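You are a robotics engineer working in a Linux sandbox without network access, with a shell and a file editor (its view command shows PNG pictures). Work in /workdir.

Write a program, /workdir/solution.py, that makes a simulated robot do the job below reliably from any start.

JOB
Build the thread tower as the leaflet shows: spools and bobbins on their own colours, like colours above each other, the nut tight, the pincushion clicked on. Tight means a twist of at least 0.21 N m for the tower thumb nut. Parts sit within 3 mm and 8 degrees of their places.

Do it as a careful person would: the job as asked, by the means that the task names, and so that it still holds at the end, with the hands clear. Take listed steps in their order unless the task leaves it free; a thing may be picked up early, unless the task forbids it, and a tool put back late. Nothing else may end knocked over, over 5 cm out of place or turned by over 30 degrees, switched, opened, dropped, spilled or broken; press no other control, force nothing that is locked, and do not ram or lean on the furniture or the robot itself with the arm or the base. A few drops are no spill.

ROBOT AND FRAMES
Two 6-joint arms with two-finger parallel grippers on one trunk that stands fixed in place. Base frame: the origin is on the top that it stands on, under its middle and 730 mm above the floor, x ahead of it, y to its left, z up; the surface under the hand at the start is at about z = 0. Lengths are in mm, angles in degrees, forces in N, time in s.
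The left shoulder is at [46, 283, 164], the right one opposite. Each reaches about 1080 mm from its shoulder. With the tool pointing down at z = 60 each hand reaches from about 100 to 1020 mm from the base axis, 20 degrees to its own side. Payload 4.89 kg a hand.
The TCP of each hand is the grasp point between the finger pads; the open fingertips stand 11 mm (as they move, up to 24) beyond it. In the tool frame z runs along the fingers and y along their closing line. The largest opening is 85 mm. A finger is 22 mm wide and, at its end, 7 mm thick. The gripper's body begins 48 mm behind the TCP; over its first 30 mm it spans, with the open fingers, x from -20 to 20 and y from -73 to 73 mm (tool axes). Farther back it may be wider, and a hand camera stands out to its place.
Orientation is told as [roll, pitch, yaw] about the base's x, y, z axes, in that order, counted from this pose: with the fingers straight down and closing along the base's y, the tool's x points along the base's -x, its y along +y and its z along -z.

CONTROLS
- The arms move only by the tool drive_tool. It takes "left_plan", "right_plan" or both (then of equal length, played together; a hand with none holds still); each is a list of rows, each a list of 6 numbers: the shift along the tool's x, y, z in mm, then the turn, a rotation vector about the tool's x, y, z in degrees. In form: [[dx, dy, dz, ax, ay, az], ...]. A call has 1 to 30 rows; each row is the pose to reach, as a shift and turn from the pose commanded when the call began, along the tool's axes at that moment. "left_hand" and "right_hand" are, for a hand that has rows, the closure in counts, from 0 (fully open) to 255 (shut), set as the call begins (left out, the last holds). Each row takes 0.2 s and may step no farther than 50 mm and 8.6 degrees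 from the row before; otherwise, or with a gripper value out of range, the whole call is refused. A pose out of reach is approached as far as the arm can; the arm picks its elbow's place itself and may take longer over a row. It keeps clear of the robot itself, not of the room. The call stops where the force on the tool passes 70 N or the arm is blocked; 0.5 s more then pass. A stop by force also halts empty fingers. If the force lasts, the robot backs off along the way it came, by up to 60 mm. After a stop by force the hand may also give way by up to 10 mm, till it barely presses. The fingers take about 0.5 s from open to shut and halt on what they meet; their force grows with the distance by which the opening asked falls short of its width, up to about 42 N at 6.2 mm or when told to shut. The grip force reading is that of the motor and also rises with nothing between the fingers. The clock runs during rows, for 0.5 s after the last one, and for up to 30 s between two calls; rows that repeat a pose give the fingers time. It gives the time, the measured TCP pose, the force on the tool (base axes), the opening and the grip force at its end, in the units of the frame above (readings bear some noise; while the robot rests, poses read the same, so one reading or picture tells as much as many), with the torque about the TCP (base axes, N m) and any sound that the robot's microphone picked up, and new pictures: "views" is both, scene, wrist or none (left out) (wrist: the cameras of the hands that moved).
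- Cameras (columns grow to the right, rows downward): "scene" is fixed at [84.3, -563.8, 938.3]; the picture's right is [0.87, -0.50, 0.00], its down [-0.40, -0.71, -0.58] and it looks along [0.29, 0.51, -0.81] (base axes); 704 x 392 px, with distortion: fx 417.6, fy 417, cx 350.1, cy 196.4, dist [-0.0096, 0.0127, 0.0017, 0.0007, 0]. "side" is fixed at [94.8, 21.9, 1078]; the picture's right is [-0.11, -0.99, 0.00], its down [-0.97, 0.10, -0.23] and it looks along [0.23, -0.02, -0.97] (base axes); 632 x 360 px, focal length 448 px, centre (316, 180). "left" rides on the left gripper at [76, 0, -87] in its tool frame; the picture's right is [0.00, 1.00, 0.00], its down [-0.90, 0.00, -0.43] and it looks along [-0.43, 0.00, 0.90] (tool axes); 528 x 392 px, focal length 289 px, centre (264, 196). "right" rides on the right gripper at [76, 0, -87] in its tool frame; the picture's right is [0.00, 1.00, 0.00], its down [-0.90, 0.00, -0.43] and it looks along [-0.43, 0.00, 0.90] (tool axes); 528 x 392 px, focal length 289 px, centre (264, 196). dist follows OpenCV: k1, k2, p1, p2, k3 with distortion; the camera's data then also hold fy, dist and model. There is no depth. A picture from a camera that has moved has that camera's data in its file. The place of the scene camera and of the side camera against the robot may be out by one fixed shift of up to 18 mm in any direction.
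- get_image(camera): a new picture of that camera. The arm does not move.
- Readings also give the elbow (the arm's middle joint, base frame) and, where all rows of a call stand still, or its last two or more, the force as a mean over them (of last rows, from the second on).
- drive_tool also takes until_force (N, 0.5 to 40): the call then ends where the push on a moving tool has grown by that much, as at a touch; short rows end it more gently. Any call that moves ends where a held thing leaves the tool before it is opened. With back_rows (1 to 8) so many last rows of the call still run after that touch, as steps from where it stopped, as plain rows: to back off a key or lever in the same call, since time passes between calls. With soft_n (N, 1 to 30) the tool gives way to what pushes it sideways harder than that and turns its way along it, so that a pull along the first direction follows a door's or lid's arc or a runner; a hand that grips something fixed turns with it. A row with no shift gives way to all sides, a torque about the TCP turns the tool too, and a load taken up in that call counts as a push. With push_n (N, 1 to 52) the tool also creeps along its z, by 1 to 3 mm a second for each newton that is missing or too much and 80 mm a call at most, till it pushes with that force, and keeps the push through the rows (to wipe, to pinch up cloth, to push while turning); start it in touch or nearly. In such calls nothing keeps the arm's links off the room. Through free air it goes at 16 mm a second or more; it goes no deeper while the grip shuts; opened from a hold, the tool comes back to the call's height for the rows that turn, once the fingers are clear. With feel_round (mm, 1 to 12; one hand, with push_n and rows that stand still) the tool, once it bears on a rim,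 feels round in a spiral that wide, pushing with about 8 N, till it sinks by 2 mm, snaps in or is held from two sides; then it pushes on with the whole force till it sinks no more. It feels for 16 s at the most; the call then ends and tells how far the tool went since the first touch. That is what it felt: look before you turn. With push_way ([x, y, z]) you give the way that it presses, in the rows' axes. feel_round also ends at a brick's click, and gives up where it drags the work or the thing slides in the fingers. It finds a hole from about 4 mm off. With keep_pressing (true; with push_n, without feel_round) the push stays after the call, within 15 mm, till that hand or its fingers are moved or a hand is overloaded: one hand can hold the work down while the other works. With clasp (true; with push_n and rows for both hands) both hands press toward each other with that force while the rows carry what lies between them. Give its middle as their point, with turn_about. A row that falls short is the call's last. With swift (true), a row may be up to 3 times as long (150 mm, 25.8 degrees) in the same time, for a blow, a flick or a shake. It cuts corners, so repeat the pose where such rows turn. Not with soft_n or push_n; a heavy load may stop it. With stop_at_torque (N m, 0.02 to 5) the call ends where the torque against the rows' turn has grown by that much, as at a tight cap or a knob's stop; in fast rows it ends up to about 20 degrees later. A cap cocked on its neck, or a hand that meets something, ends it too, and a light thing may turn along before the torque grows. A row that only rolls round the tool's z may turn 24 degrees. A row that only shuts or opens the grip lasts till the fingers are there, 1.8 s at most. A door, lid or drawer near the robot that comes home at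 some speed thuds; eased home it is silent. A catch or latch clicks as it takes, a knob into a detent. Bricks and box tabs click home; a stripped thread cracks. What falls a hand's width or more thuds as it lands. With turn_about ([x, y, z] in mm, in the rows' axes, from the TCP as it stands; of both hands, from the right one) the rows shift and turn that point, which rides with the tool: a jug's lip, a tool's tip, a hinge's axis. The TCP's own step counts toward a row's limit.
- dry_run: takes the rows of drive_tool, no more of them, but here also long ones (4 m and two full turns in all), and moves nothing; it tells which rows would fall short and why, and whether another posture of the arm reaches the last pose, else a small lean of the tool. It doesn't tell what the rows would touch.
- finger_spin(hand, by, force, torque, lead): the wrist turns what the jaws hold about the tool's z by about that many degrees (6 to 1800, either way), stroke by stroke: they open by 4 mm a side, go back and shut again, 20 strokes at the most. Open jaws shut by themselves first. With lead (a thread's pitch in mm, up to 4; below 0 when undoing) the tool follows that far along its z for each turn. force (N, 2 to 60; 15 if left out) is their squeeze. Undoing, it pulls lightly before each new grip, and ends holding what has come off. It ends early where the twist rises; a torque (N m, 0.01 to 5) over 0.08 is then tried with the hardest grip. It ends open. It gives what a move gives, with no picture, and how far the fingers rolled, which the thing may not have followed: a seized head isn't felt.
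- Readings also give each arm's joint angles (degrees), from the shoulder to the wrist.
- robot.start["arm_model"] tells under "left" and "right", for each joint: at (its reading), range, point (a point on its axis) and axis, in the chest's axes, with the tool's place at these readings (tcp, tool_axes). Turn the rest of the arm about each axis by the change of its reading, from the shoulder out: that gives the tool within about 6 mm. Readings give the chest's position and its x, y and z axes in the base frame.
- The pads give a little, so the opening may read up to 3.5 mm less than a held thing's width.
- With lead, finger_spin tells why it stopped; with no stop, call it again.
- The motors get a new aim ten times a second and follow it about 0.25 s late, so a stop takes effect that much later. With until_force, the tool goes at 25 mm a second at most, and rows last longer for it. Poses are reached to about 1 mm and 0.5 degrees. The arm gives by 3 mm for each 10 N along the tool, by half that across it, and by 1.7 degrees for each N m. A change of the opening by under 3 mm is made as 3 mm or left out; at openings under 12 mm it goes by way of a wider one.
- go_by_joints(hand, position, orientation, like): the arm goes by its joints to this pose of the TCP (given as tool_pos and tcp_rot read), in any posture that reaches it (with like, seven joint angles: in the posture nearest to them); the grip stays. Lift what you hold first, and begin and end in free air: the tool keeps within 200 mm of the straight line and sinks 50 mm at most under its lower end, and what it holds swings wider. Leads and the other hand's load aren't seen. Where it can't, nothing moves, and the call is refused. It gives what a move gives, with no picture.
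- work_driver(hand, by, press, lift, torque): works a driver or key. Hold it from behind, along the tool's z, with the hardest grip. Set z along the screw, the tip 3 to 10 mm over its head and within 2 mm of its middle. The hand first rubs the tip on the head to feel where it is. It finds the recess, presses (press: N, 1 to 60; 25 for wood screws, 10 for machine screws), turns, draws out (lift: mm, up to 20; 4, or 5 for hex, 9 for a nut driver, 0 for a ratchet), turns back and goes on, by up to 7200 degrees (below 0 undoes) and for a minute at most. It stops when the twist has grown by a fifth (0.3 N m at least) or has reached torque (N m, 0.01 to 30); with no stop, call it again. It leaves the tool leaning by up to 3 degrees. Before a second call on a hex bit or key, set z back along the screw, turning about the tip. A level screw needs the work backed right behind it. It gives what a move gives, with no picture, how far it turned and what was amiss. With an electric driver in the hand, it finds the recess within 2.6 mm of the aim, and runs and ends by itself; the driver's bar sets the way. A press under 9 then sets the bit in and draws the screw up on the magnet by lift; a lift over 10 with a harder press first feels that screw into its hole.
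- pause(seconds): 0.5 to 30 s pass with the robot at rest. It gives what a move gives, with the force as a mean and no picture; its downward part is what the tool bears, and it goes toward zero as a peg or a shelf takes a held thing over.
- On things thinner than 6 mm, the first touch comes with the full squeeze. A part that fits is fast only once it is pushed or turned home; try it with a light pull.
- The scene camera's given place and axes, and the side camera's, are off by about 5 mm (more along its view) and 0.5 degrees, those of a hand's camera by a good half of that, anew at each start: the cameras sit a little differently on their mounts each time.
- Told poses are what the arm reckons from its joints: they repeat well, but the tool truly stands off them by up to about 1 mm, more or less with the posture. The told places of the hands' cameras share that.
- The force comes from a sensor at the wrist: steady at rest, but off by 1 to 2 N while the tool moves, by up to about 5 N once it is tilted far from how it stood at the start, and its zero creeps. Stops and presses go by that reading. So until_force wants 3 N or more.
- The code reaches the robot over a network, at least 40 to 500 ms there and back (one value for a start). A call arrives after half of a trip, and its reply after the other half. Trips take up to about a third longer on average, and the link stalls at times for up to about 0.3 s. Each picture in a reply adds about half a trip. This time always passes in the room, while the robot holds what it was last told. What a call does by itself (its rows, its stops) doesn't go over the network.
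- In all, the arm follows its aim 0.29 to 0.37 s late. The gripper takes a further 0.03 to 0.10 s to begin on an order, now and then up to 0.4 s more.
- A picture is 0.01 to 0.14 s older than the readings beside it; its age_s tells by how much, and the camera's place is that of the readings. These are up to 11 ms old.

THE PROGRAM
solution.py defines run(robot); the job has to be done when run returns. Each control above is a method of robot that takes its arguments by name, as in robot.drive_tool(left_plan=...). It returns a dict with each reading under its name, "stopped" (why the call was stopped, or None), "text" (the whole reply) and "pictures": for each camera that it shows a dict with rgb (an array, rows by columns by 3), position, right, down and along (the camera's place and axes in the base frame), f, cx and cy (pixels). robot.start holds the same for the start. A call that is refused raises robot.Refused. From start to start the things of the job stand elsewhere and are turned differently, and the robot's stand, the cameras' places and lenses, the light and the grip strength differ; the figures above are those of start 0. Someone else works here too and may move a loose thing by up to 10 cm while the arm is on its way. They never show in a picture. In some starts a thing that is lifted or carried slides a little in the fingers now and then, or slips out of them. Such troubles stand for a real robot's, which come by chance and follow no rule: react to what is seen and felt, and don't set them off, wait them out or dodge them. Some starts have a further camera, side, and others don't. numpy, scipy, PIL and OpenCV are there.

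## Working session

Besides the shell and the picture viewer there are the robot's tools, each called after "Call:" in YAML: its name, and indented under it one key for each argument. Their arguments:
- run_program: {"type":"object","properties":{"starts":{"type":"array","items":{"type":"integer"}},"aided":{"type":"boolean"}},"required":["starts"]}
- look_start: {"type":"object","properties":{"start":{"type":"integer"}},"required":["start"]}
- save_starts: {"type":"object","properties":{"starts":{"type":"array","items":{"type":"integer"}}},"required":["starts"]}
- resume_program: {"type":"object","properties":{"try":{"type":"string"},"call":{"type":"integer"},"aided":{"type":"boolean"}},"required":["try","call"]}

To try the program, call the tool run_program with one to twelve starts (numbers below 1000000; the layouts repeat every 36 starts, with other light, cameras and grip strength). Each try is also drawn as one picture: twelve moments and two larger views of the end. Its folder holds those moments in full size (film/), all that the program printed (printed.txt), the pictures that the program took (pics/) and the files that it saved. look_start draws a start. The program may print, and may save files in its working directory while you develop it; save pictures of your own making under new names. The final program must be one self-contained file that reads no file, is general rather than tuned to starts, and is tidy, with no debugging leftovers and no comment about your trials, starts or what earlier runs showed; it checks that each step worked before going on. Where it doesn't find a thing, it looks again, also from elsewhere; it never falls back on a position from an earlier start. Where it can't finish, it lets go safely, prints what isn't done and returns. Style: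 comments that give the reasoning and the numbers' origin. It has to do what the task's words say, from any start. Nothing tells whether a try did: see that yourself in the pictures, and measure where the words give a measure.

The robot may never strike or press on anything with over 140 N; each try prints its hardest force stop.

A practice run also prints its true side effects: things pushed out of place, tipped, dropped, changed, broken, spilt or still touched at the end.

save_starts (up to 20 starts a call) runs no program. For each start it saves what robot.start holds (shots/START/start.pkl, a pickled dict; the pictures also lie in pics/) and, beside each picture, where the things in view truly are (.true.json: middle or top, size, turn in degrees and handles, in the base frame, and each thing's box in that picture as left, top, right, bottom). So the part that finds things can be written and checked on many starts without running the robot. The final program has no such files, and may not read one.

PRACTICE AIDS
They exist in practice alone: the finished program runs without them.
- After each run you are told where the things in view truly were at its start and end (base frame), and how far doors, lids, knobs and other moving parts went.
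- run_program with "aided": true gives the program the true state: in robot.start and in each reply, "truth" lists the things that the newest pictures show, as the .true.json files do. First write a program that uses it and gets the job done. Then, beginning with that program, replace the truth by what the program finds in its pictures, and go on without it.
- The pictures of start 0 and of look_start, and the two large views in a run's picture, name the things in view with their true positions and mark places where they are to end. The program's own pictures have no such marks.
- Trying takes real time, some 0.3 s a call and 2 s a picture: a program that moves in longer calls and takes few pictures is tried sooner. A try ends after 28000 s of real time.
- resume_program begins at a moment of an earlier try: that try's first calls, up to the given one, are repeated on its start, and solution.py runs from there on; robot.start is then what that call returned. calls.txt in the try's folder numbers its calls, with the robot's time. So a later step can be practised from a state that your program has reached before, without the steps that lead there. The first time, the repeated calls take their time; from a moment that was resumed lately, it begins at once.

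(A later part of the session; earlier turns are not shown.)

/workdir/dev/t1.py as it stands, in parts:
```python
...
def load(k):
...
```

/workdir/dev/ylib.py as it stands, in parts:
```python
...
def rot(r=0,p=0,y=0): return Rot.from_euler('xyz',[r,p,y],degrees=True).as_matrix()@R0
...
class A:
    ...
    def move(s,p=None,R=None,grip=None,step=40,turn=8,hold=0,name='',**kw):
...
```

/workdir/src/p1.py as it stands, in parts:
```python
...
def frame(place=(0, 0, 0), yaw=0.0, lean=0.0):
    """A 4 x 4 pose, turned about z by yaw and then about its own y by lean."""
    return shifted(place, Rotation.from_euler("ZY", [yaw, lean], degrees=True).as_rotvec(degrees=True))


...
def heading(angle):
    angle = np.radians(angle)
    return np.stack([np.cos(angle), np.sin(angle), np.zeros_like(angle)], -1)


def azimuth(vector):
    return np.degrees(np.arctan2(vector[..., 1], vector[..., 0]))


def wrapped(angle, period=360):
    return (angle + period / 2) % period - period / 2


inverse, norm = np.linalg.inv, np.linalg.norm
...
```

Call:
run_program:
  starts: [11]
  aided: true

```text
start 11: the program ran to its end; ended at 21 s after 261 calls; force stops 0; side effects: none; picture: runs/011_start11/film.png
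truly, at the start (base frame, mm): thread tower base middle [298.0, 16.0, 93.0], turned 81.0 degrees; wooden spool middle [358.0, 390.0, 30.0], turned -90.0 degrees; matching bobbin middle [174.0, 324.0, 13.0], turned -90.0 degrees; wooden spool middle [303.0, 376.0, 30.0], turned 157.0 degrees; matching bobbin middle [293.0, 240.0, 13.0], turned 149.0 degrees; wooden spool middle [358.0, 258.0, 30.0], turned -90.0 degrees; matching bobbin middle [174.0, 390.0, 13.0], turned -90.0 degrees; wooden spool middle [294.0, 324.0, 30.0], turned -90.0 degrees; matching bobbin middle [423.0, 296.0, 6.0], turned -9.0 degrees; wooden spool middle [346.0, 310.0, 30.0], turned 57.0 degrees; matching bobbin middle [413.0, 239.0, 6.0], turned -2.0 degrees; wooden spool middle [225.0, 272.0, 30.0], turned -152.0 degrees; matching bobbin middle [432.0, 376.0, 6.0], turned -113.0 degrees; long column middle [362.0, 184.0, 39.0], turned -114.0 degrees; short column middle [278.0, 196.0, 21.0], turned -90.0 degrees; bobbin tier middle [362.0, -332.0, 20.0], turned -90.0 degrees
truly, at the end (base frame, mm): thread tower base middle [298.0, 16.0, 93.0], turned 81.0 degrees; wooden spool middle [358.0, 390.0, 30.0], turned -90.0 degrees; matching bobbin middle [174.0, 324.0, 13.0], turned -90.0 degrees; wooden spool middle [303.0, 376.0, 30.0], turned 157.0 degrees; matching bobbin middle [293.0, 240.0, 13.0], turned 149.0 degrees; wooden spool middle [358.0, 258.0, 30.0], turned -90.0 degrees; matching bobbin middle [174.0, 390.0, 13.0], turned -90.0 degrees; wooden spool middle [294.0, 324.0, 30.0], turned -90.0 degrees; matching bobbin middle [423.0, 296.0, 6.0], turned -9.0 degrees; wooden spool middle [346.0, 310.0, 30.0], turned 57.0 degrees; matching bobbin middle [413.0, 239.0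, 6.0], turned -2.0 degrees; wooden spool middle [225.0, 272.0, 30.0], turned -152.0 degrees; matching bobbin middle [432.0, 376.0, 6.0], turned -113.0 degrees; long column middle [362.0, 184.0, 39.0], turned -114.0 degrees; short column middle [278.0, 196.0, 21.0], turned -90.0 degrees; bobbin tier middle [362.0, -332.0, 20.0], turned -90.0 degrees
 r [ 330. -300.  160.] err [-0.1  0.3 -1.2] [ 0.2 -0.1  0. ] F [-0.3, 0.7, -0.2] T [-0.09, -0.01, 0.01] w 85.2 0.0 t 2.7
```

```bash
cd /workdir && python3 - <<'E'
import pickle,numpy as np,re,collections,sys
sys.path.insert(0,'src')
from p1 import *
np.set_printoptions(precision=0,suppress=True,linewidth=200)
out,am=pickle.load(open('runs/011_start11/log.pkl','rb'))
print(am['right'])
seen={}
for p,yaw,lean,L in out: seen.setdefault(re.sub(r'[-\d.]+','#',L['text']),[]).append(L)
for k,v in list(seen.items())[:6]: print(len(v),v[0],'\n')
rows=[]
for p,yaw,lean,L in out:
    H=frame(p,yaw,lean); W2=p+242*H[:3,2]; d=W2-[60,-420,164]; D=norm(d[:2])
    phi=azimuth(d)-np.degrees(np.arcsin(min(1,133.3/D)))
    ax=np.cross(heading(phi+90),H[:3,2]); ax/=norm(ax); W1=d-100*ax
    rows.append((D,W1@heading(phi),W1[2],np.hypot(W1@heading(phi),W1[2]),wrapped(yaw-phi),lean,len(L['text']),L['text'][:0]))
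rows.sort(key=lambda r:r[0])
for r in rows[::4]: print(np.array(r[:7]),end=';')
E
```

```text
{'at': [22.67, 13.97, 0.0, 74.55, 88.63, 90.01, 22.67], 'range': [[-170.0, 170.0], [-95.0, 112.0], [0.0, 0.0], [2.0, 164.0], [-66.0, 273.0], [-170.0, 170.0], [-175.0, 175.0]], 'point': [[60.0, -420.0, 0.0], [6.8, -292.7, 0.0], [6.8, -292.7, 0.0], [151.9, -374.0, 412.5], [513.5, -223.0, 422.7], [464.6, -105.8, 422.7], [557.1, -67.2, 322.9]], 'axis': [[0.0, 0.0, 1.0], [-0.3854, 0.9228, 0.0], [0.0, 0.0, 0.0], [-0.3854, 0.9228, 0.0], [0.3854, -0.9228, 0.0], [-0.9228, -0.3854, -0.002], [0.002, 0.0006, -1.0]], 'slides': [False, False, False, False, False, False, False], 'tcp': [557.4, -67.1, 180.8], 'tool_axes': [[-1.0, 0.0001, -0.002], [0.0001, 1.0, 0.0006], [0.002, 0.0006, -1.0]]}
105 {'stopped': None, 'text': "right hand would fall short: row 1, 2, 3 (row 1: the arm would meet the robot's body; short by 55.0 mm and 33.0 degrees; no clear posture reaches the last pose from here)", 'right hand would fall short': "row 1, 2, 3 (row 1: the arm would meet the robot's body; short by 55.0 mm and 33.0 degrees; no clear posture reaches the last pose from here)", 'truth': [{'name': 'thread tower base', 'centre': [298.0, 16.0, 93.0], 'size': [200.0, 200.0, 186.0], 'yaw': 81.0, 'tilt': 0, 'foot_top_z': [0.0, 186.0]}, {'name': 'wooden spool', 'centre': [358.0, 390.0, 30.0], 'size': [32.0, 30.0, 46.0], 'yaw': -90.0, 'tilt': 0, 'foot_top_z': [7.0, 53.0]}, {'name': 'matching bobbin', 'centre': [174.0, 324.0, 13.0], 'size': [20.0, 20.0, 12.0], 'yaw': -90.0, 'tilt': 0, 'foot_top_z': [7.0, 19.0]}, {'name': 'wooden spool', 'centre': [303.0, 376.0, 30.0], 'size': [32.0, 30.0, 46.0], 'yaw': 157.0, 'tilt': 0, 'foot_top_z': [7.0, 53.0]}, {'name': 'matching bobbin', 'centre': [293.0, 240.0, 13.0], 'size':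 [20.0, 20.0, 12.0], 'yaw': 149.0, 'tilt': 0, 'foot_top_z': [7.0, 19.0]}, {'name': 'wooden spool', 'centre': [358.0, 258.0, 30.0], 'size': [32.0, 30.0, 46.0], 'yaw': -90.0, 'tilt': 0, 'foot_top_z': [7.0, 53.0]}, {'name': 'matching bobbin', 'centre': [174.0, 390.0, 13.0], 'size': [20.0, 20.0, 12.0], 'yaw': -90.0, 'tilt': 0, 'foot_top_z': [7.0, 19.0]}, {'name': 'wooden spool', 'centre': [294.0, 324.0, 30.0], 'size': [32.0, 30.0, 46.0], 'yaw': -90.0, 'tilt': 0, 'foot_top_z': [7.0, 53.0]}, {'name': 'matching bobbin', 'centre': [423.0, 296.0, 6.0], 'size': [20.0, 20.0, 12.0], 'yaw': -9.0, 'tilt': 0, 'foot_top_z': [0.0, 12.0]}, {'name': 'wooden spool', 'centre': [346.0, 310.0, 30.0], 'size': [32.0, 30.0, 46.0], 'yaw': 57.0, 'tilt': 0, 'foot_top_z': [7.0, 53.0]}, {'name': 'matching bobbin', 'centre': [413.0, 239.0, 6.0], 'size': [20.0, 20.0, 12.0], 'yaw': -2.0, 'tilt': 0, 'foot_top_z': [0.0, 12.0]}, {'name': 'wooden spool', 'centre': [225.0, 272.0, 30.0], 'size': [32.0, 30.0, 46.0], 'yaw': -152.0, 'tilt': 0, 'foot_top_z': [7.0, 53.0]}, {'name': 'matching bobbin', 'centre': [432.0, 376.0, 6.0], 'size': [20.0, 20.0, 12.0], 'yaw': -113.0, 'tilt': 0, 'foot_top_z': [0.0, 12.0]}, {'name': 'long column', 'centre': [362.0, 184.0, 39.0], 'size': [28.0, 26.0, 64.0], 'yaw': -114.0, 'tilt': 0, 'foot_top_z': [7.0, 71.0]}, {'name': 'short column', 'centre': [278.0, 196.0, 21.0], 'size': [28.0, 26.0, 28.0], 'yaw': -90.0, 'tilt': 0, 'foot_top_z': [7.0, 35.0]}, {'name': 'bobbin tier', 'centre': [362.0, -332.0, 20.0], 'size': [132.0, 132.0, 26.0], 'yaw': -90.0, 'tilt': 0, 'foot_top_z': [7.0, 33.0]}], 'pictures': {}} 

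24 {'stopped': None, 'text': "right hand would fall short: row 3 (row 3: the arm would meet the robot's body; short by 20.0 mm and 0.0 degrees; no clear posture reaches the last pose from here; it does with the tool turned by [-15.0, 0.0, 0.0] degrees about the base axes)", 'right hand would fall short': "row 3 (row 3: the arm would meet the robot's body; short by 20.0 mm and 0.0 degrees; no clear posture reaches the last pose from here; it does with the tool turned by [-15.0, 0.0, 0.0] degrees about the base axes)", 'truth': [{'name': 'thread tower base', 'centre': [298.0, 16.0, 93.0], 'size': [200.0, 200.0, 186.0], 'yaw': 81.0, 'tilt': 0, 'foot_top_z': [0.0, 186.0]}, {'name': 'wooden spool', 'centre': [358.0, 390.0, 30.0], 'size': [32.0, 30.0, 46.0], 'yaw': -90.0, 'tilt': 0, 'foot_top_z': [7.0, 53.0]}, {'name': 'matching bobbin', 'centre': [174.0, 324.0, 13.0], 'size': [20.0, 20.0, 12.0], 'yaw': -90.0, 'tilt': 0, 'foot_top_z': [7.0, 19.0]}, {'name': 'wooden spool', 'centre': [303.0, 376.0, 30.0], 'size': [32.0, 30.0, 46.0], 'yaw': 157.0, 'tilt': 0, 'foot_top_z': [7.0, 53.0]}, {'name': 'matching bobbin', 'centre': [293.0, 240.0, 13.0], 'size': [20.0, 20.0, 12.0], 'yaw': 149.0, 'tilt': 0, 'foot_top_z': [7.0, 19.0]}, {'name': 'wooden spool', 'centre': [358.0, 258.0, 30.0], 'size': [32.0, 30.0, 46.0], 'yaw': -90.0, 'tilt': 0, 'foot_top_z': [7.0, 53.0]}, {'name': 'matching bobbin', 'centre': [174.0, 390.0, 13.0], 'size': [20.0, 20.0, 12.0], 'yaw': -90.0, 'tilt': 0, 'foot_top_z': [7.0, 19.0]}, {'name': 'wooden spool', 'centre': [294.0, 324.0, 30.0], 'size': [32.0, 30.0, 46.0], 'yaw': -90.0, 'tilt': 0, 'foot_top_z': [7.0, 53.0]}, {'name': 'matching bobbin', 'centre': [423.0, 296.0, 6.0], 'size': [20.0, 20.0, 12.0], 'yaw': -9.0, 'tilt': 0, 'foot_top_z': [0.0, 12.0]}, {'name':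 'wooden spool', 'centre': [346.0, 310.0, 30.0], 'size': [32.0, 30.0, 46.0], 'yaw': 57.0, 'tilt': 0, 'foot_top_z': [7.0, 53.0]}, {'name': 'matching bobbin', 'centre': [413.0, 239.0, 6.0], 'size': [20.0, 20.0, 12.0], 'yaw': -2.0, 'tilt': 0, 'foot_top_z': [0.0, 12.0]}, {'name': 'wooden spool', 'centre': [225.0, 272.0, 30.0], 'size': [32.0, 30.0, 46.0], 'yaw': -152.0, 'tilt': 0, 'foot_top_z': [7.0, 53.0]}, {'name': 'matching bobbin', 'centre': [432.0, 376.0, 6.0], 'size': [20.0, 20.0, 12.0], 'yaw': -113.0, 'tilt': 0, 'foot_top_z': [0.0, 12.0]}, {'name': 'long column', 'centre': [362.0, 184.0, 39.0], 'size': [28.0, 26.0, 64.0], 'yaw': -114.0, 'tilt': 0, 'foot_top_z': [7.0, 71.0]}, {'name': 'short column', 'centre': [278.0, 196.0, 21.0], 'size': [28.0, 26.0, 28.0], 'yaw': -90.0, 'tilt': 0, 'foot_top_z': [7.0, 35.0]}, {'name': 'bobbin tier', 'centre': [362.0, -332.0, 20.0], 'size': [132.0, 132.0, 26.0], 'yaw': -90.0, 'tilt': 0, 'foot_top_z': [7.0, 33.0]}], 'pictures': {}} 

80 {'stopped': None, 'text': "right hand would fall short: row 1, 2, 3 (row 1: the arm would meet the robot's body; short by 43.0 mm and 43.0 degrees; no clear posture reaches the last pose from here; it does with the tool turned by [-15.0, 1.0, 0.0] degrees about the base axes)", 'right hand would fall short': "row 1, 2, 3 (row 1: the arm would meet the robot's body; short by 43.0 mm and 43.0 degrees; no clear posture reaches the last pose from here; it does with the tool turned by [-15.0, 1.0, 0.0] degrees about the base axes)", 'truth': [{'name': 'thread tower base', 'centre': [298.0, 16.0, 93.0], 'size': [200.0, 200.0, 186.0], 'yaw': 81.0, 'tilt': 0, 'foot_top_z': [0.0, 186.0]}, {'name': 'wooden spool', 'centre': [358.0, 390.0, 30.0], 'size': [32.0, 30.0, 46.0], 'yaw': -90.0, 'tilt': 0, 'foot_top_z': [7.0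, 53.0]}, {'name': 'matching bobbin', 'centre': [174.0, 324.0, 13.0], 'size': [20.0, 20.0, 12.0], 'yaw': -90.0, 'tilt': 0, 'foot_top_z': [7.0, 19.0]}, {'name': 'wooden spool', 'centre': [303.0, 376.0, 30.0], 'size': [32.0, 30.0, 46.0], 'yaw': 157.0, 'tilt': 0, 'foot_top_z': [7.0, 53.0]}, {'name': 'matching bobbin', 'centre': [293.0, 240.0, 13.0], 'size': [20.0, 20.0, 12.0], 'yaw': 149.0, 'tilt': 0, 'foot_top_z': [7.0, 19.0]}, {'name': 'wooden spool', 'centre': [358.0, 258.0, 30.0], 'size': [32.0, 30.0, 46.0], 'yaw': -90.0, 'tilt': 0, 'foot_top_z': [7.0, 53.0]}, {'name': 'matching bobbin', 'centre': [174.0, 390.0, 13.0], 'size': [20.0, 20.0, 12.0], 'yaw': -90.0, 'tilt': 0, 'foot_top_z': [7.0, 19.0]}, {'name': 'wooden spool', 'centre': [294.0, 324.0, 30.0], 'size': [32.0, 30.0, 46.0], 'yaw': -90.0, 'tilt': 0, 'foot_top_z': [7.0, 53.0]}, {'name': 'matching bobbin', 'centre': [423.0, 296.0, 6.0], 'size': [20.0, 20.0, 12.0], 'yaw': -9.0, 'tilt': 0, 'foot_top_z': [0.0, 12.0]}, {'name': 'wooden spool', 'centre': [346.0, 310.0, 30.0], 'size': [32.0, 30.0, 46.0], 'yaw': 57.0, 'tilt': 0, 'foot_top_z': [7.0, 53.0]}, {'name': 'matching bobbin', 'centre': [413.0, 239.0, 6.0], 'size': [20.0, 20.0, 12.0], 'yaw': -2.0, 'tilt': 0, 'foot_top_z': [0.0, 12.0]}, {'name': 'wooden spool', 'centre': [225.0, 272.0, 30.0], 'size': [32.0, 30.0, 46.0], 'yaw': -152.0, 'tilt': 0, 'foot_top_z': [7.0, 53.0]}, {'name': 'matching bobbin', 'centre': [432.0, 376.0, 6.0], 'size': [20.0, 20.0, 12.0], 'yaw': -113.0, 'tilt': 0, 'foot_top_z': [0.0, 12.0]}, {'name': 'long column', 'centre': [362.0, 184.0, 39.0], 'size': [28.0, 26.0, 64.0], 'yaw': -114.0, 'tilt': 0, 'foot_top_z': [7.0, 71.0]}, {'name': 'short column', 'centre': [278.0, 196.0, 21.0], 'size': [28.0, 26.0, 28.0], 'yaw': -90.0, 'tilt': 0, 'foot_top_z':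 [7.0, 35.0]}, {'name': 'bobbin tier', 'centre': [362.0, -332.0, 20.0], 'size': [132.0, 132.0, 26.0], 'yaw': -90.0, 'tilt': 0, 'foot_top_z': [7.0, 33.0]}], 'pictures': {}} 

13 {'stopped': None, 'text': 'every row is in reach', 'every row is in reach': '', 'truth': [{'name': 'thread tower base', 'centre': [298.0, 16.0, 93.0], 'size': [200.0, 200.0, 186.0], 'yaw': 81.0, 'tilt': 0, 'foot_top_z': [0.0, 186.0]}, {'name': 'wooden spool', 'centre': [358.0, 390.0, 30.0], 'size': [32.0, 30.0, 46.0], 'yaw': -90.0, 'tilt': 0, 'foot_top_z': [7.0, 53.0]}, {'name': 'matching bobbin', 'centre': [174.0, 324.0, 13.0], 'size': [20.0, 20.0, 12.0], 'yaw': -90.0, 'tilt': 0, 'foot_top_z': [7.0, 19.0]}, {'name': 'wooden spool', 'centre': [303.0, 376.0, 30.0], 'size': [32.0, 30.0, 46.0], 'yaw': 157.0, 'tilt': 0, 'foot_top_z': [7.0, 53.0]}, {'name': 'matching bobbin', 'centre': [293.0, 240.0, 13.0], 'size': [20.0, 20.0, 12.0], 'yaw': 149.0, 'tilt': 0, 'foot_top_z': [7.0, 19.0]}, {'name': 'wooden spool', 'centre': [358.0, 258.0, 30.0], 'size': [32.0, 30.0, 46.0], 'yaw': -90.0, 'tilt': 0, 'foot_top_z': [7.0, 53.0]}, {'name': 'matching bobbin', 'centre': [174.0, 390.0, 13.0], 'size': [20.0, 20.0, 12.0], 'yaw': -90.0, 'tilt': 0, 'foot_top_z': [7.0, 19.0]}, {'name': 'wooden spool', 'centre': [294.0, 324.0, 30.0], 'size': [32.0, 30.0, 46.0], 'yaw': -90.0, 'tilt': 0, 'foot_top_z': [7.0, 53.0]}, {'name': 'matching bobbin', 'centre': [423.0, 296.0, 6.0], 'size': [20.0, 20.0, 12.0], 'yaw': -9.0, 'tilt': 0, 'foot_top_z': [0.0, 12.0]}, {'name': 'wooden spool', 'centre': [346.0, 310.0, 30.0], 'size': [32.0, 30.0, 46.0], 'yaw': 57.0, 'tilt': 0, 'foot_top_z': [7.0, 53.0]}, {'name': 'matching bobbin', 'centre': [413.0, 239.0, 6.0], 'size': [20.0, 20.0, 12.0], 'yaw': -2.0, 'tilt': 0, 'foot_top_z': [0.0, 12.0]},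 {'name': 'wooden spool', 'centre': [225.0, 272.0, 30.0], 'size': [32.0, 30.0, 46.0], 'yaw': -152.0, 'tilt': 0, 'foot_top_z': [7.0, 53.0]}, {'name': 'matching bobbin', 'centre': [432.0, 376.0, 6.0], 'size': [20.0, 20.0, 12.0], 'yaw': -113.0, 'tilt': 0, 'foot_top_z': [0.0, 12.0]}, {'name': 'long column', 'centre': [362.0, 184.0, 39.0], 'size': [28.0, 26.0, 64.0], 'yaw': -114.0, 'tilt': 0, 'foot_top_z': [7.0, 71.0]}, {'name': 'short column', 'centre': [278.0, 196.0, 21.0], 'size': [28.0, 26.0, 28.0], 'yaw': -90.0, 'tilt': 0, 'foot_top_z': [7.0, 35.0]}, {'name': 'bobbin tier', 'centre': [362.0, -332.0, 20.0], 'size': [132.0, 132.0, 26.0], 'yaw': -90.0, 'tilt': 0, 'foot_top_z': [7.0, 33.0]}], 'pictures': {}} 

2 {'stopped': None, 'text': "right hand would fall short: row 3 (row 3: the arm would meet the robot's body; short by 49.0 mm and 0.0 degrees; another posture of the arm reaches the last pose)", 'right hand would fall short': "row 3 (row 3: the arm would meet the robot's body; short by 49.0 mm and 0.0 degrees; another posture of the arm reaches the last pose)", 'truth': [{'name': 'thread tower base', 'centre': [298.0, 16.0, 93.0], 'size': [200.0, 200.0, 186.0], 'yaw': 81.0, 'tilt': 0, 'foot_top_z': [0.0, 186.0]}, {'name': 'wooden spool', 'centre': [358.0, 390.0, 30.0], 'size': [32.0, 30.0, 46.0], 'yaw': -90.0, 'tilt': 0, 'foot_top_z': [7.0, 53.0]}, {'name': 'matching bobbin', 'centre': [174.0, 324.0, 13.0], 'size': [20.0, 20.0, 12.0], 'yaw': -90.0, 'tilt': 0, 'foot_top_z': [7.0, 19.0]}, {'name': 'wooden spool', 'centre': [303.0, 376.0, 30.0], 'size': [32.0, 30.0, 46.0], 'yaw': 157.0, 'tilt': 0, 'foot_top_z': [7.0, 53.0]}, {'name': 'matching bobbin', 'centre': [293.0, 240.0, 13.0], 'size': [20.0, 20.0, 12.0], 'yaw': 149.0, 'tilt': 0, 'foot_top_z': [7.0, 19.0]}, {'name':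 'wooden spool', 'centre': [358.0, 258.0, 30.0], 'size': [32.0, 30.0, 46.0], 'yaw': -90.0, 'tilt': 0, 'foot_top_z': [7.0, 53.0]}, {'name': 'matching bobbin', 'centre': [174.0, 390.0, 13.0], 'size': [20.0, 20.0, 12.0], 'yaw': -90.0, 'tilt': 0, 'foot_top_z': [7.0, 19.0]}, {'name': 'wooden spool', 'centre': [294.0, 324.0, 30.0], 'size': [32.0, 30.0, 46.0], 'yaw': -90.0, 'tilt': 0, 'foot_top_z': [7.0, 53.0]}, {'name': 'matching bobbin', 'centre': [423.0, 296.0, 6.0], 'size': [20.0, 20.0, 12.0], 'yaw': -9.0, 'tilt': 0, 'foot_top_z': [0.0, 12.0]}, {'name': 'wooden spool', 'centre': [346.0, 310.0, 30.0], 'size': [32.0, 30.0, 46.0], 'yaw': 57.0, 'tilt': 0, 'foot_top_z': [7.0, 53.0]}, {'name': 'matching bobbin', 'centre': [413.0, 239.0, 6.0], 'size': [20.0, 20.0, 12.0], 'yaw': -2.0, 'tilt': 0, 'foot_top_z': [0.0, 12.0]}, {'name': 'wooden spool', 'centre': [225.0, 272.0, 30.0], 'size': [32.0, 30.0, 46.0], 'yaw': -152.0, 'tilt': 0, 'foot_top_z': [7.0, 53.0]}, {'name': 'matching bobbin', 'centre': [432.0, 376.0, 6.0], 'size': [20.0, 20.0, 12.0], 'yaw': -113.0, 'tilt': 0, 'foot_top_z': [0.0, 12.0]}, {'name': 'long column', 'centre': [362.0, 184.0, 39.0], 'size': [28.0, 26.0, 64.0], 'yaw': -114.0, 'tilt': 0, 'foot_top_z': [7.0, 71.0]}, {'name': 'short column', 'centre': [278.0, 196.0, 21.0], 'size': [28.0, 26.0, 28.0], 'yaw': -90.0, 'tilt': 0, 'foot_top_z': [7.0, 35.0]}, {'name': 'bobbin tier', 'centre': [362.0, -332.0, 20.0], 'size': [132.0, 132.0, 26.0], 'yaw': -90.0, 'tilt': 0, 'foot_top_z': [7.0, 33.0]}], 'pictures': {}} 

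9 {'stopped': None, 'text': "right hand would fall short: row 1, 2, 3 (row 1: the arm would meet the robot's body; short by 7.0 mm and 5.0 degrees; another posture of the arm reaches the last pose)", 'right hand would fall short': "row 1, 2, 3 (row 1: the arm would meet the robot's body; short by 7.0 mm and 5.0 degrees; another posture of the arm reaches the last pose)", 'truth': [{'name': 'thread tower base', 'centre': [298.0, 16.0, 93.0], 'size': [200.0, 200.0, 186.0], 'yaw': 81.0, 'tilt': 0, 'foot_top_z': [0.0, 186.0]}, {'name': 'wooden spool', 'centre': [358.0, 390.0, 30.0], 'size': [32.0, 30.0, 46.0], 'yaw': -90.0, 'tilt': 0, 'foot_top_z': [7.0, 53.0]}, {'name': 'matching bobbin', 'centre': [174.0, 324.0, 13.0], 'size': [20.0, 20.0, 12.0], 'yaw': -90.0, 'tilt': 0, 'foot_top_z': [7.0, 19.0]}, {'name': 'wooden spool', 'centre': [303.0, 376.0, 30.0], 'size': [32.0, 30.0, 46.0], 'yaw': 157.0, 'tilt': 0, 'foot_top_z': [7.0, 53.0]}, {'name': 'matching bobbin', 'centre': [293.0, 240.0, 13.0], 'size': [20.0, 20.0, 12.0], 'yaw': 149.0, 'tilt': 0, 'foot_top_z': [7.0, 19.0]}, {'name': 'wooden spool', 'centre': [358.0, 258.0, 30.0], 'size': [32.0, 30.0, 46.0], 'yaw': -90.0, 'tilt': 0, 'foot_top_z': [7.0, 53.0]}, {'name': 'matching bobbin', 'centre': [174.0, 390.0, 13.0], 'size': [20.0, 20.0, 12.0], 'yaw': -90.0, 'tilt': 0, 'foot_top_z': [7.0, 19.0]}, {'name': 'wooden spool', 'centre': [294.0, 324.0, 30.0], 'size': [32.0, 30.0, 46.0], 'yaw': -90.0, 'tilt': 0, 'foot_top_z': [7.0, 53.0]}, {'name': 'matching bobbin', 'centre': [423.0, 296.0, 6.0], 'size': [20.0, 20.0, 12.0], 'yaw': -9.0, 'tilt': 0, 'foot_top_z': [0.0, 12.0]}, {'name': 'wooden spool', 'centre': [346.0, 310.0, 30.0], 'size': [32.0, 30.0, 46.0], 'yaw': 57.0, 'tilt': 0, 'foot_top_z': [7.0, 53.0]}, {'name': 'matching bobbin',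 'centre': [413.0, 239.0, 6.0], 'size': [20.0, 20.0, 12.0], 'yaw': -2.0, 'tilt': 0, 'foot_top_z': [0.0, 12.0]}, {'name': 'wooden spool', 'centre': [225.0, 272.0, 30.0], 'size': [32.0, 30.0, 46.0], 'yaw': -152.0, 'tilt': 0, 'foot_top_z': [7.0, 53.0]}, {'name': 'matching bobbin', 'centre': [432.0, 376.0, 6.0], 'size': [20.0, 20.0, 12.0], 'yaw': -113.0, 'tilt': 0, 'foot_top_z': [0.0, 12.0]}, {'name': 'long column', 'centre': [362.0, 184.0, 39.0], 'size': [28.0, 26.0, 64.0], 'yaw': -114.0, 'tilt': 0, 'foot_top_z': [7.0, 71.0]}, {'name': 'short column', 'centre': [278.0, 196.0, 21.0], 'size': [28.0, 26.0, 28.0], 'yaw': -90.0, 'tilt': 0, 'foot_top_z': [7.0, 35.0]}, {'name': 'bobbin tier', 'centre': [362.0, -332.0, 20.0], 'size': [132.0, 132.0, 26.0], 'yaw': -90.0, 'tilt': 0, 'foot_top_z': [7.0, 33.0]}], 'pictures': {}} 

[  15.  -94.  111.  145. -127.  -30.  171.];[ 34. -90.  35.  97.  35. -30. 171.];[ 45. -96.  51. 109. -62. -30. 171.];[  53. -100.   78.  127.   91.  -30.  170.];[  72. -100.   97.  139.   80.  -15.  171.];[ 78. -98. 120. 155. 135. -15. 170.];[ 83. -93.  40. 101. 134.  30. 170.];[ 93. -89. 124. 152. 155. -30. 170.];[ 102.  -90.   35.   97. -145.   30.  252.];[108. -97. 124. 158. 149. -15. 170.];[ 113.  -97.  124.  158. -149.  -15.  171.];[117. -97. 128. 160. 178. -15. 171.];[118. -91.  36.  98. -37. -30. 171.];[ 122. -100.  110.  149.   81.    0.  169.];[125. -87. 127. 154.  11.  30. 170.];[128. -90.  34.  96. 147.  30. 170.];[ 131. -100.  110.  149.  -31.    0.  170.];[ 132. -100.  110.  149.  -27.    0.  170.];[137. -68. 103. 123.  88.  15. 170.];[139. -60. 110. 125.  57.   0. 247.];[141. -54. 110. 122.  82.   0. 247.];[146. -28.  29.  41. -18. -30. 250.];[ 147.  -30.  119.  122. -141.  -30.  171.];[148. -25.  34.  42. 147.  30. 250.];[151. -29. 110. 114. 134.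   0. 248.];[155. -19. 123. 125. -35.  15. 249.];[157. -18. 110. 111. -14.   0. 250.];[ 164.    9.  126.  126. -162.  -30.  171.];[169.   4. 110. 110. 165.   0. 249.];[171.  10.  77.  78. 160.  15. 170.];[173.  11. 116. 116.  58.  15. 251.];[175.  20.  41.  45. -46. -30. 170.];[176.  15. 110. 111. -88.   0. 250.];[177.  18.  88.  90. 121.  15. 246.];[180.  23. 122. 124. 141. -15. 248.];[181.  23. 110. 112.  45.   0. 250.];[184.  32.  45.  55. -53. -30. 170.];[ 185.   28.  110.  113. -115.    0.  250.];[187.  31. 110. 114. -23.   0. 248.];[190.  35. 110. 115.  37.   0. 246.];[192.  38. 110. 116. -44.   0. 245.];[193.  40.  67.  78. 101.  30. 247.];[195.  42.  87.  97.  80.  30. 170.];[196.  44. 110. 119.  -8.   0. 249.];[200.  49. 110. 120. -34.   0. 245.];[200.  50.  76.  91. -89. -30. 249.];[202.  55. 127. 138. -15.  15. 249.];[ 205.   55.  106.  120. -100.  -15.  249.];[206.  58.  88. 105. -59. -15. 165.];[210.  62. 110. 126. 174.   0. 243.];[212.  68. 128. 145. 176. -15. 249.];[213.  66.  93. 114. 109.  15. 163.];[215.  74. 111. 134.  52.  30. 170.];[ 219.   87.  127.  155. -175.  -30.  171.];[221.  79. 128. 150.  -6.  15. 245.];[227.  84. 110. 138.  39.   0. 242.];[230.  88. 110. 141.  16.   0. 243.];[232.  92. 124. 155.  32.  15.  21.];[238. 108. 123. 163. -28.  30. 248.];[239.  98. 110. 147. -56.   0. 242.];[245. 105.  81. 133.  86.  30. 242.];[246. 120. 127. 175. -10.  30. 249.];[264. 130. 100. 164.  67.  30.  21.];[271. 149. 127. 196.  -6.  30. 242.];[ 300.  179.  122.  217. -149.  -30.   21.];
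```

```bash
cd /workdir && python3 - <<'E'
import pickle,numpy as np,re,collections,sys
sys.path.insert(0,'src')
from p1 import *
np.set_printoptions(precision=0,suppress=True,linewidth=200)
out,am=pickle.load(open('runs/011_start11/log.pkl','rb'))
rows=[]
for p,yaw,lean,L in out:
    H=frame(p,yaw,lean); W2=p+242*H[:3,2]; d=W2-[60,-420,164]; D=norm(d[:2])
    phi=azimuth(d)-np.degrees(np.arcsin(min(1,133.3/D)))
    ax=np.cross(heading(phi+90),H[:3,2]); ax/=norm(ax); W1=d-100*ax
    m=re.search(r'short: (row [\d, ]+)\(row \d: ([^;]*); short by ([\d.]+) mm and ([\d.]+)',L['text'])
    if D>222: rows.append((int(np.hypot(W1@heading(phi),W1[2])),int(D),int(W1@heading(phi)),int(W1[2]),int(wrapped(yaw-phi)),int(lean),int(norm(p[:2]-[60,-420])),'OK' if not m else m[1][4:]+m[2][-6:]+' '+m[3]+' '+m[4]))
for r in sorted(rows): print(*r)
E
python3 - <<'E'
import json,glob,numpy as np
for k in range(20):
    T={}
    for f in glob.glob(f'/workdir/shots/{k}/pics/*.true.json'):
        j=json.load(open(f)); j=j if isinstance(j,list) else j.get('things',j)
        for t in j: T[t['name'],tuple(t['centre'])]=t
    d=sorted((int(np.hypot(c[0]-60,abs(c[1])-420)),n.split()[-1],int(c[0]),int(c[1])) for n,c in T)
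    print(k,[x for x in d if x[0]<260])
E
```

```text
120 227 84 86 -98 -30 167 3 s body 44.0 0.0
124 238 97 76 91 30 200 3 s body 43.0 0.0
124 240 100 73 -85 -30 210 3 s body 43.0 0.0
133 244 105 81 86 30 197 3 s body 31.0 0.0
134 222 77 110 12 0 222 2, 3 s body 10.0 0.0
138 227 83 110 38 0 227 3 s body 20.0 0.0
138 227 84 110 -53 0 227 3 s body 20.0 0.0
139 245 106 89 -101 -30 182 3 s body 21.0 0.0
140 230 87 110 16 0 230 3 s body 18.0 0.0
141 231 89 110 -110 0 231 3 s body 16.0 0.0
141 242 102 97 -80 -15 225 3 s body 18.0 0.0
147 223 87 118 38 30 102 1, 2, 3 s body 48.0 12.0
147 238 98 110 -55 0 238 3 s body 9.0 0.0
148 245 109 99 66 30 160 3 s body 6.0 0.0
150 236 101 110 52 30 127 1, 2, 3 s body 13.0 4.0
151 245 105 107 76 15 204 3 s body 4.0 0.0
153 229 89 125 26 15 167 3 s body 51.0 0.0
154 232 92 123 31 15 169 OK
157 231 92 127 9 15 177 2, 3 s body 34.0 0.0
160 230 100 125 163 -30 182 1, 2, 3 s body 114.0 51.0
160 236 98 126 -19 15 206 2, 3 s body 14.0 0.0
161 238 101 126 -16 15 204 2, 3 s body 18.0 0.0
163 237 107 122 -28 30 211 1, 2, 3 s body 14.0 8.0
163 238 101 127 2 15 188 2, 3 s body 25.0 0.0
163 243 106 124 29 15 181 OK
164 264 130 99 66 30 181 OK
165 233 105 127 9 30 135 1, 2, 3 s body 42.0 14.0
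170 246 118 123 27 30 126 1, 2, 3 s body 22.0 5.0
174 246 120 127 -9 30 177 1, 2, 3 s body 40.0 18.0
175 263 134 113 47 30 152 OK
177 264 136 114 46 30 152 OK
180 256 131 124 23 30 137 1 s body 10.0 2.0
183 280 150 104 61 30 191 OK
185 264 138 122 -149 -30 143 OK
193 269 147 126 166 -30 199 1, 2, 3 s body 43.0 54.0
195 270 148 127 -5 30 185 3 s body 46.0 0.0
206 297 172 113 48 30 191 OK
211 289 169 126 12 30 175 OK
216 299 178 122 -149 -30 179 OK
250 333 217 124 24 30 212 OK
279 360 248 127 -1 30 253 OK
281 365 251 124 22 30 244 OK
0 [(201, 'bobbin', 238, 326)]
1 [(239, 'spool', 278, 320)]
2 [(239, 'bobbin', 238, 260)]
3 [(172, 'bobbin', 227, 377), (228, 'spool', 285, 378), (231, 'bobbin', 189, 228), (231, 'bobbin', 247, 284)]
4 [(201, 'bobbin', 238, 326), (239, 'bobbin', 238, 260), (259, 'bobbin', 282, 285)]
5 [(200, 'bobbin', 260, 418), (232, 'bobbin', 287, 370), (236, 'bobbin', 224, 250)]
6 [(196, 'bobbin', 220, 306), (198, 'bobbin', 255, 381), (228, 'bobbin', 270, 329), (248, 'bobbin', 307, 390)]
7 [(198, 'bobbin', 231, 319)]
8 [(188, 'bobbin', 224, 328), (223, 'bobbin', 231, 276), (249, 'bobbin', 274, 292)]
9 [(210, 'spool', 243, 315), (254, 'bobbin', 296, 326)]
10 [(234, 'bobbin', 225, 254)]
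11 [(117, 'bobbin', 174, 390), (149, 'bobbin', 174, 324), (221, 'spool', 225, 272), (246, 'spool', 303, 376), (252, 'spool', 294, 324)]
12 [(228, 'bobbin', 238, 276), (246, 'bobbin', 221, 234)]
13 [(213, 'spool', 250, 322)]
14 [(201, 'bobbin', 238, 326), (239, 'bobbin', 238, 260)]
15 [(228, 'bobbin', 238, 276)]
16 [(223, 'bobbin', 265, 332), (232, 'bobbin', 253, 291), (255, 'bobbin', 241, 239)]
17 [(236, 'bobbin', 224, 250), (257, 'bobbin', 309, 356)]
18 [(214, 'spool', 236, 298), (246, 'bobbin', 228, 239), (247, 'bobbin', 292, 334)]
19 [(207, 'bobbin', 230, 301), (249, 'bobbin', 243, 250)]
```

View /workdir/runs/010_start11/film.png

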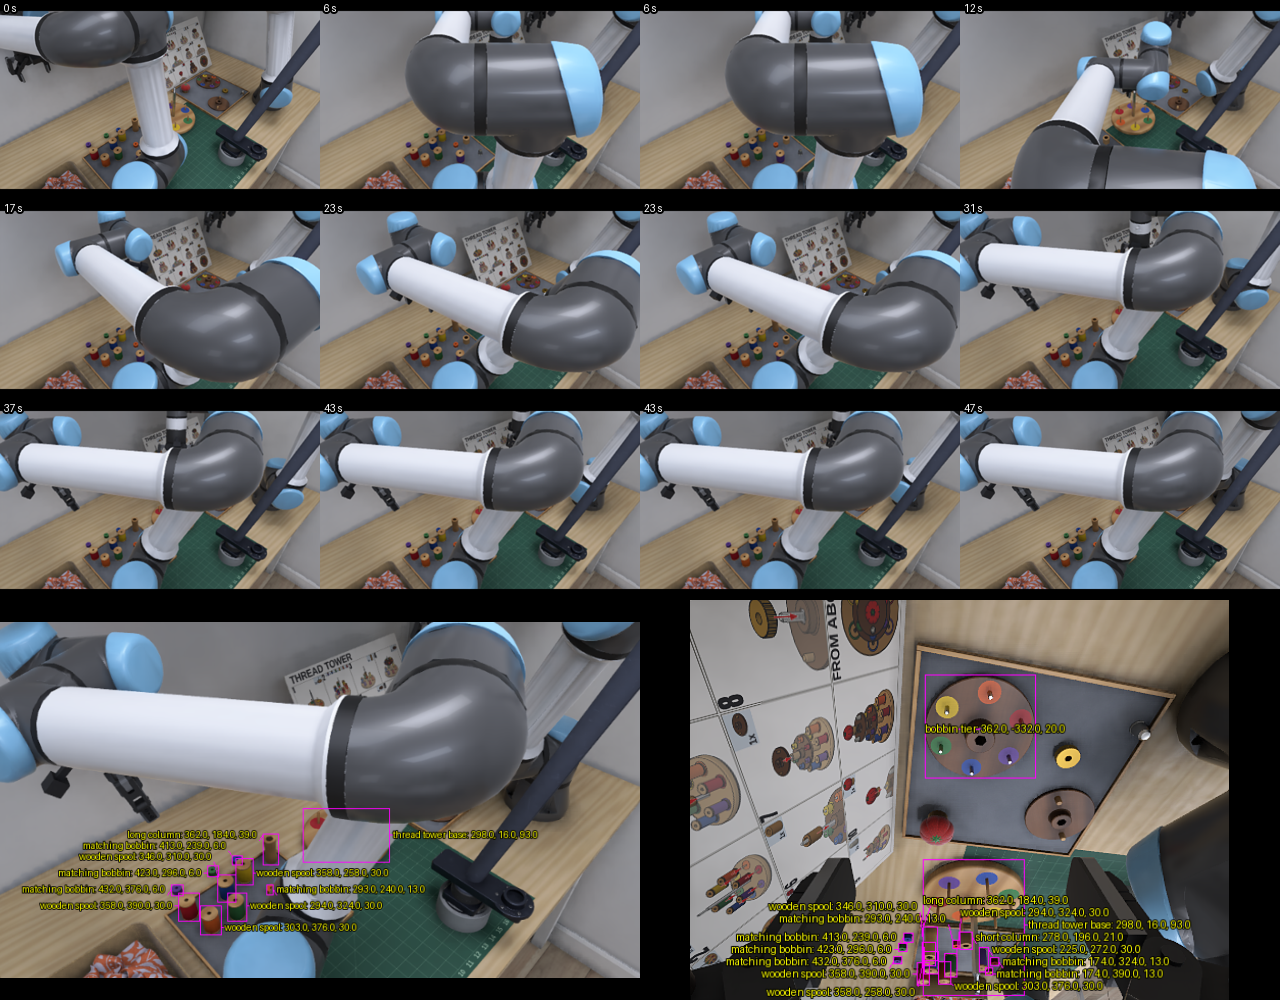

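```bash
cd /workdir && cat > dev/e10.py <<'E'
def run(robot):
    l=A(robot,'left'); r=A(robot,'right')
    r.move([480,-330,160],rot(0,0,-10))
    out=[]
    for p in ([175,-390,28],[174,-324,28],[215,-400,28],[150,-370,28]):
      p=np.array(p,float)
      for lean in (-60,-50,-40,-30,-20,20,30,40,50,60):
        for yaw in range(-210,151,15):
          R=rot(0,lean,yaw); W2=p-242*R[:,2]
          if np.hypot(W2[0]-60,W2[1]+420)<215: continue
          rows=[]
          for q,y in (([480,-330,160],np.clip(yaw,-170,150)),(p+[60,0,100],yaw),(p+[0,0,40],yaw),(p,yaw)):
            rows.append([*map(float,r.cR.T@(q-r.cp)),*map(float,Rot.from_matrix(r.cR.T@rot(0,lean,y)).as_rotvec(degrees=True))])
          L=robot.dry_run(right_plan=rows)
          out.append((p,yaw,lean,L['text']))
    pickle.dump((out,robot.start['arm_model']),open('log.pkl','wb')); print(' '*1500)
E
cat dev/ylib.py dev/e10.py > solution.py
```

```text
(no output)
```

Call:
run_program:
  starts: [11]
  aided: true

```text
start 11: the program ran to its end; ended at 32 s after 409 calls; force stops 0; side effects: none; picture: runs/012_start11/film.png
truly, at the start (base frame, mm): thread tower base middle [298.0, 16.0, 93.0], turned 81.0 degrees; wooden spool middle [358.0, 390.0, 30.0], turned -90.0 degrees; matching bobbin middle [174.0, 324.0, 13.0], turned -90.0 degrees; wooden spool middle [303.0, 376.0, 30.0], turned 157.0 degrees; matching bobbin middle [293.0, 240.0, 13.0], turned 149.0 degrees; wooden spool middle [358.0, 258.0, 30.0], turned -90.0 degrees; matching bobbin middle [174.0, 390.0, 13.0], turned -90.0 degrees; wooden spool middle [294.0, 324.0, 30.0], turned -90.0 degrees; matching bobbin middle [423.0, 296.0, 6.0], turned -9.0 degrees; wooden spool middle [346.0,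 310.0, 30.0], turned 57.0 degrees; matching bobbin middle [413.0, 239.0, 6.0], turned -2.0 degrees; wooden spool middle [225.0, 272.0, 30.0], turned -152.0 degrees; matching bobbin middle [432.0, 376.0, 6.0], turned -113.0 degrees; long column middle [362.0, 184.0, 39.0], turned -114.0 degrees; short column middle [278.0, 196.0, 21.0], turned -90.0 degrees; bobbin tier middle [362.0, -332.0, 20.0], turned -90.0 degrees
truly, at the end (base frame, mm): thread tower base middle [298.0, 16.0, 93.0], turned 81.0 degrees; wooden spool middle [358.0, 390.0, 30.0], turned -90.0 degrees; matching bobbin middle [174.0, 324.0, 13.0], turned -90.0 degrees; wooden spool middle [303.0, 376.0, 30.0], turned 157.0 degrees; matching bobbin middle [293.0, 240.0, 13.0], turned 149.0 degrees; wooden spool middle [358.0, 258.0, 30.0], turned -90.0 degrees; matching bobbin middle [174.0, 390.0, 13.0], turned -90.0 degrees; wooden spool middle [294.0, 324.0, 30.0], turned -90.0 degrees; matching bobbin middle [423.0, 296.0, 6.0], turned -9.0 degrees; wooden spool middle [346.0, 310.0, 30.0], turned 57.0 degrees; matching bobbin middle [413.0, 239.0, 6.0], turned -2.0 degrees; wooden spool middle [225.0, 272.0, 30.0], turned -152.0 degrees; matching bobbin middle [432.0, 376.0, 6.0], turned -113.0 degrees; long column middle [362.0, 184.0, 39.0], turned -114.0 degrees; short column middle [278.0, 196.0, 21.0], turned -90.0 degrees; bobbin tier middle [362.0, -332.0, 20.0], turned -90.0 degrees
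 r [ 480. -330.  160.] err [-0.1  0.1 -0.3] [0.31 0.05 0.1 ] F [0.2, 0.3, -0.1] T [-0.04, 0.04, 0.01] w 85.2 0.0 t 2.5
```

```bash
cd /workdir && python3 - <<'E'
import pickle,numpy as np,re
out,am=pickle.load(open('runs/012_start11/log.pkl','rb'))
D={}
for p,yaw,lean,t in out:
    m=re.search(r'short: row ([\d, ]+)',t)
    D[tuple(p[:2]),lean,yaw]='#' if not m else ('o' if '4' not in m[1] else m[1][0])
print('      ',''.join('%-6d'%y for y in range(-210,151,45)))
for p in dict.fromkeys(k[0] for k in D):
    print(*p)
    for lean in (-60,-50,-40,-30,-20,20,30,40,50,60):
        print('%6d'%lean,' '.join(D.get((p,lean,y),'.') for y in range(-210,151,15)))
print(am['left'])
E
```

```text
       -210  -165  -120  -75   -30   15    60    105   150   
175.0 -390.0
   -60 2 2 3 # 4 3 3 3 3 3 . . . . . . . . . . . 2 2 2 2
   -50 2 2 3 # 4 3 3 3 3 3 . . . . . . . . . . . 2 2 2 2
   -40 2 2 3 # 4 3 3 3 3 . . . . . . . . . . . . . 2 2 2
   -30 2 2 3 o o 3 3 . . . . . . . . . . . . . . . . . 2
   -20 . . . . . . . . . . . . . . . . . . . . . . . . .
    20 . . . . . . . . . . . . . . . . . . . . . . . . .
    30 . . . . . . . . . . . . 3 3 3 3 3 3 3 . . . . . .
    40 . . . . . . . . . . 2 3 3 3 3 # 4 3 3 3 3 . . . .
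    50 . . . . . . . . . 2 2 3 3 3 3 # 4 3 3 3 3 3 . . .
    60 . . . . . . . . . 2 2 3 3 3 3 # 4 3 3 3 3 3 . . .
174.0 -324.0
   -60 2 2 o # # # # # 4 3 1 2 . . . . . . . . . . 2 2 2
   -50 2 2 # # # # # # 4 3 3 2 . . . . . . . . . . 2 2 3
   -40 2 2 # # # # # # 4 3 3 . . . . . . . . . . . . 2 3
   -30 3 2 # # # # # # 4 3 . . . . . . . . . . . . . . 3
   -20 . . 3 3 # 4 4 4 . . . . . . . . . . . . . . . . .
    20 . . . . . . . . . . . . . . 3 3 4 4 4 3 . . . . .
    30 . . . . . . . . . . . . 3 3 3 4 # # # # 4 3 . . .
    40 . . . . . . . . . . . 2 3 3 4 # # # # # 4 3 3 . .
    50 . . . . . . . . . . 2 2 3 # # # # # # # 4 3 3 2 .
    60 . . . . . . . . . . 2 2 4 # # # # # # # 4 3 1 2 .
215.0 -400.0
   -60 2 2 # # # # # # 4 3 . . . . . . . . . . 2 2 3 2 2
   -50 2 2 # # # # # # 4 3 . . . . . . . . . . 2 2 3 3 2
   -40 2 2 # # # # # # 3 . . . . . . . . . . . . 2 3 3 2
   -30 2 2 # # # # # 4 . . . . . . . . . . . . . . 3 3 2
   -20 2 2 # # 4 4 4 . . . . . . . . . . . . . . . . 3 2
    20 . . . . . . . . . . . 3 3 3 # # 4 4 4 . . . . . .
    30 . . . . . . . . . . 3 3 3 # # # # # # 4 . . . . .
    40 . . . . . . . . . 2 3 3 # # # # # # # # 3 . . . .
    50 . . . . . . . . 2 2 3 # # # # # # # # # 4 3 . . .
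    60 . . . . . . . . 2 2 # # # # # # # # # # 4 3 . . .
150.0 -370.0
   -60 2 2 3 3 3 3 3 3 3 3 1 . . . . . . . . . . . 2 2 2
   -50 2 2 3 3 3 3 3 3 3 3 . . . . . . . . . . . . . 2 2
   -40 2 2 3 3 3 3 3 3 3 . . . . . . . . . . . . . . . 2
   -30 . . 3 3 3 3 3 . . . . . . . . . . . . . . . . . .
   -20 . . . . . . . . . . . . . . . . . . . . . . . . .
    20 . . . . . . . . . . . . . . . . . . . . . . . . .
    30 . . . . . . . . . . . . . . 3 3 3 3 3 . . . . . .
    40 . . . . . . . . . . . . 3 3 3 3 3 3 3 3 3 . . . .
    50 . . . . . . . . . . . 2 3 3 3 3 3 3 3 3 3 3 . . .
    60 . . . . . . . . . . 2 2 3 3 3 3 3 3 3 3 3 3 1 . .
{'at': [-13.74, 9.31, 0.0, 90.04, 99.34, 90.01, -13.75], 'range': [[-170.0, 170.0], [-95.0, 112.0], [0.0, 0.0], [2.0, 164.0], [-66.0, 273.0], [-170.0, 170.0], [-175.0, 175.0]], 'point': [[60.0, 420.0, 0.0], [92.8, 285.9, 0.0], [92.8, 285.9, 0.0], [128.4, 429.5, 419.4], [504.1, 521.4, 355.8], [534.3, 398.0, 355.8], [631.4, 421.8, 255.8]], 'axis': [[0.0, 0.0, -1.0], [-0.2375, 0.9714, 0.0], [0.0, 0.0, 0.0], [-0.2375, 0.9714, 0.0], [0.2375, -0.9714, 0.0], [0.9714, 0.2375, -0.0001], [0.0001, -0.0002, 1.0]], 'slides': [False, False, False, False, False, False, False], 'tcp': [631.4, 421.8, 113.7], 'tool_axes': [[-1.0, 0.0002, 0.0001], [0.0002, 1.0, 0.0002], [-0.0001, 0.0002, -1.0]]}
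```

```bash
cd /workdir && cat > dev/e10.py <<'E'
def run(robot):
    l=A(robot,'left'); r=A(robot,'right')
    r.move([480,-330,160],rot(0,0,-10),grip=150)
    out=[]; rng=np.random.default_rng(1)
    def test(p,yaw,lean):
          R=rot(0,lean,yaw); W2=p-242*R[:,2]
          if np.hypot(W2[0]-60,W2[1]+420)<215: return
          rows=[]; u=np.r_[p[:2]-[60,-420],0]; u/=np.linalg.norm(u)
          for q,y in (([480,-330,160],np.clip(yaw,-170,150)),(p+200*u,yaw),(p,yaw)):
            rows.append([*map(float,r.cR.T@(q-r.cp)),*map(float,Rot.from_matrix(r.cR.T@rot(0,lean,y)).as_rotvec(degrees=True))])
          L=robot.dry_run(right_plan=rows)
          out.append((p,yaw,lean,L['text']))
    for p in ([174,-420,28],[150,-370,28]):
      for lean in (-50,-40,-30,30,40,50):
        for yaw in range(-210,151,15): test(np.array(p,float),yaw,lean)
    for i in range(1500):
        a=rng.uniform(-25,70); d=rng.uniform(100,270)
        test(np.array([60+d*np.cos(np.radians(a)),-420+d*np.sin(np.radians(a)),rng.choice([30,30,60,100,150,220])]),a-30+rng.uniform(-160,160),rng.choice([0,10,20,30,40,50])*rng.choice([-1,1]))
    pickle.dump((out,robot.start['arm_model']),open('log.pkl','wb')); print(' '*1500)
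E
cat dev/ylib.py dev/e10.py > solution.py
```

```text
(no output)
```

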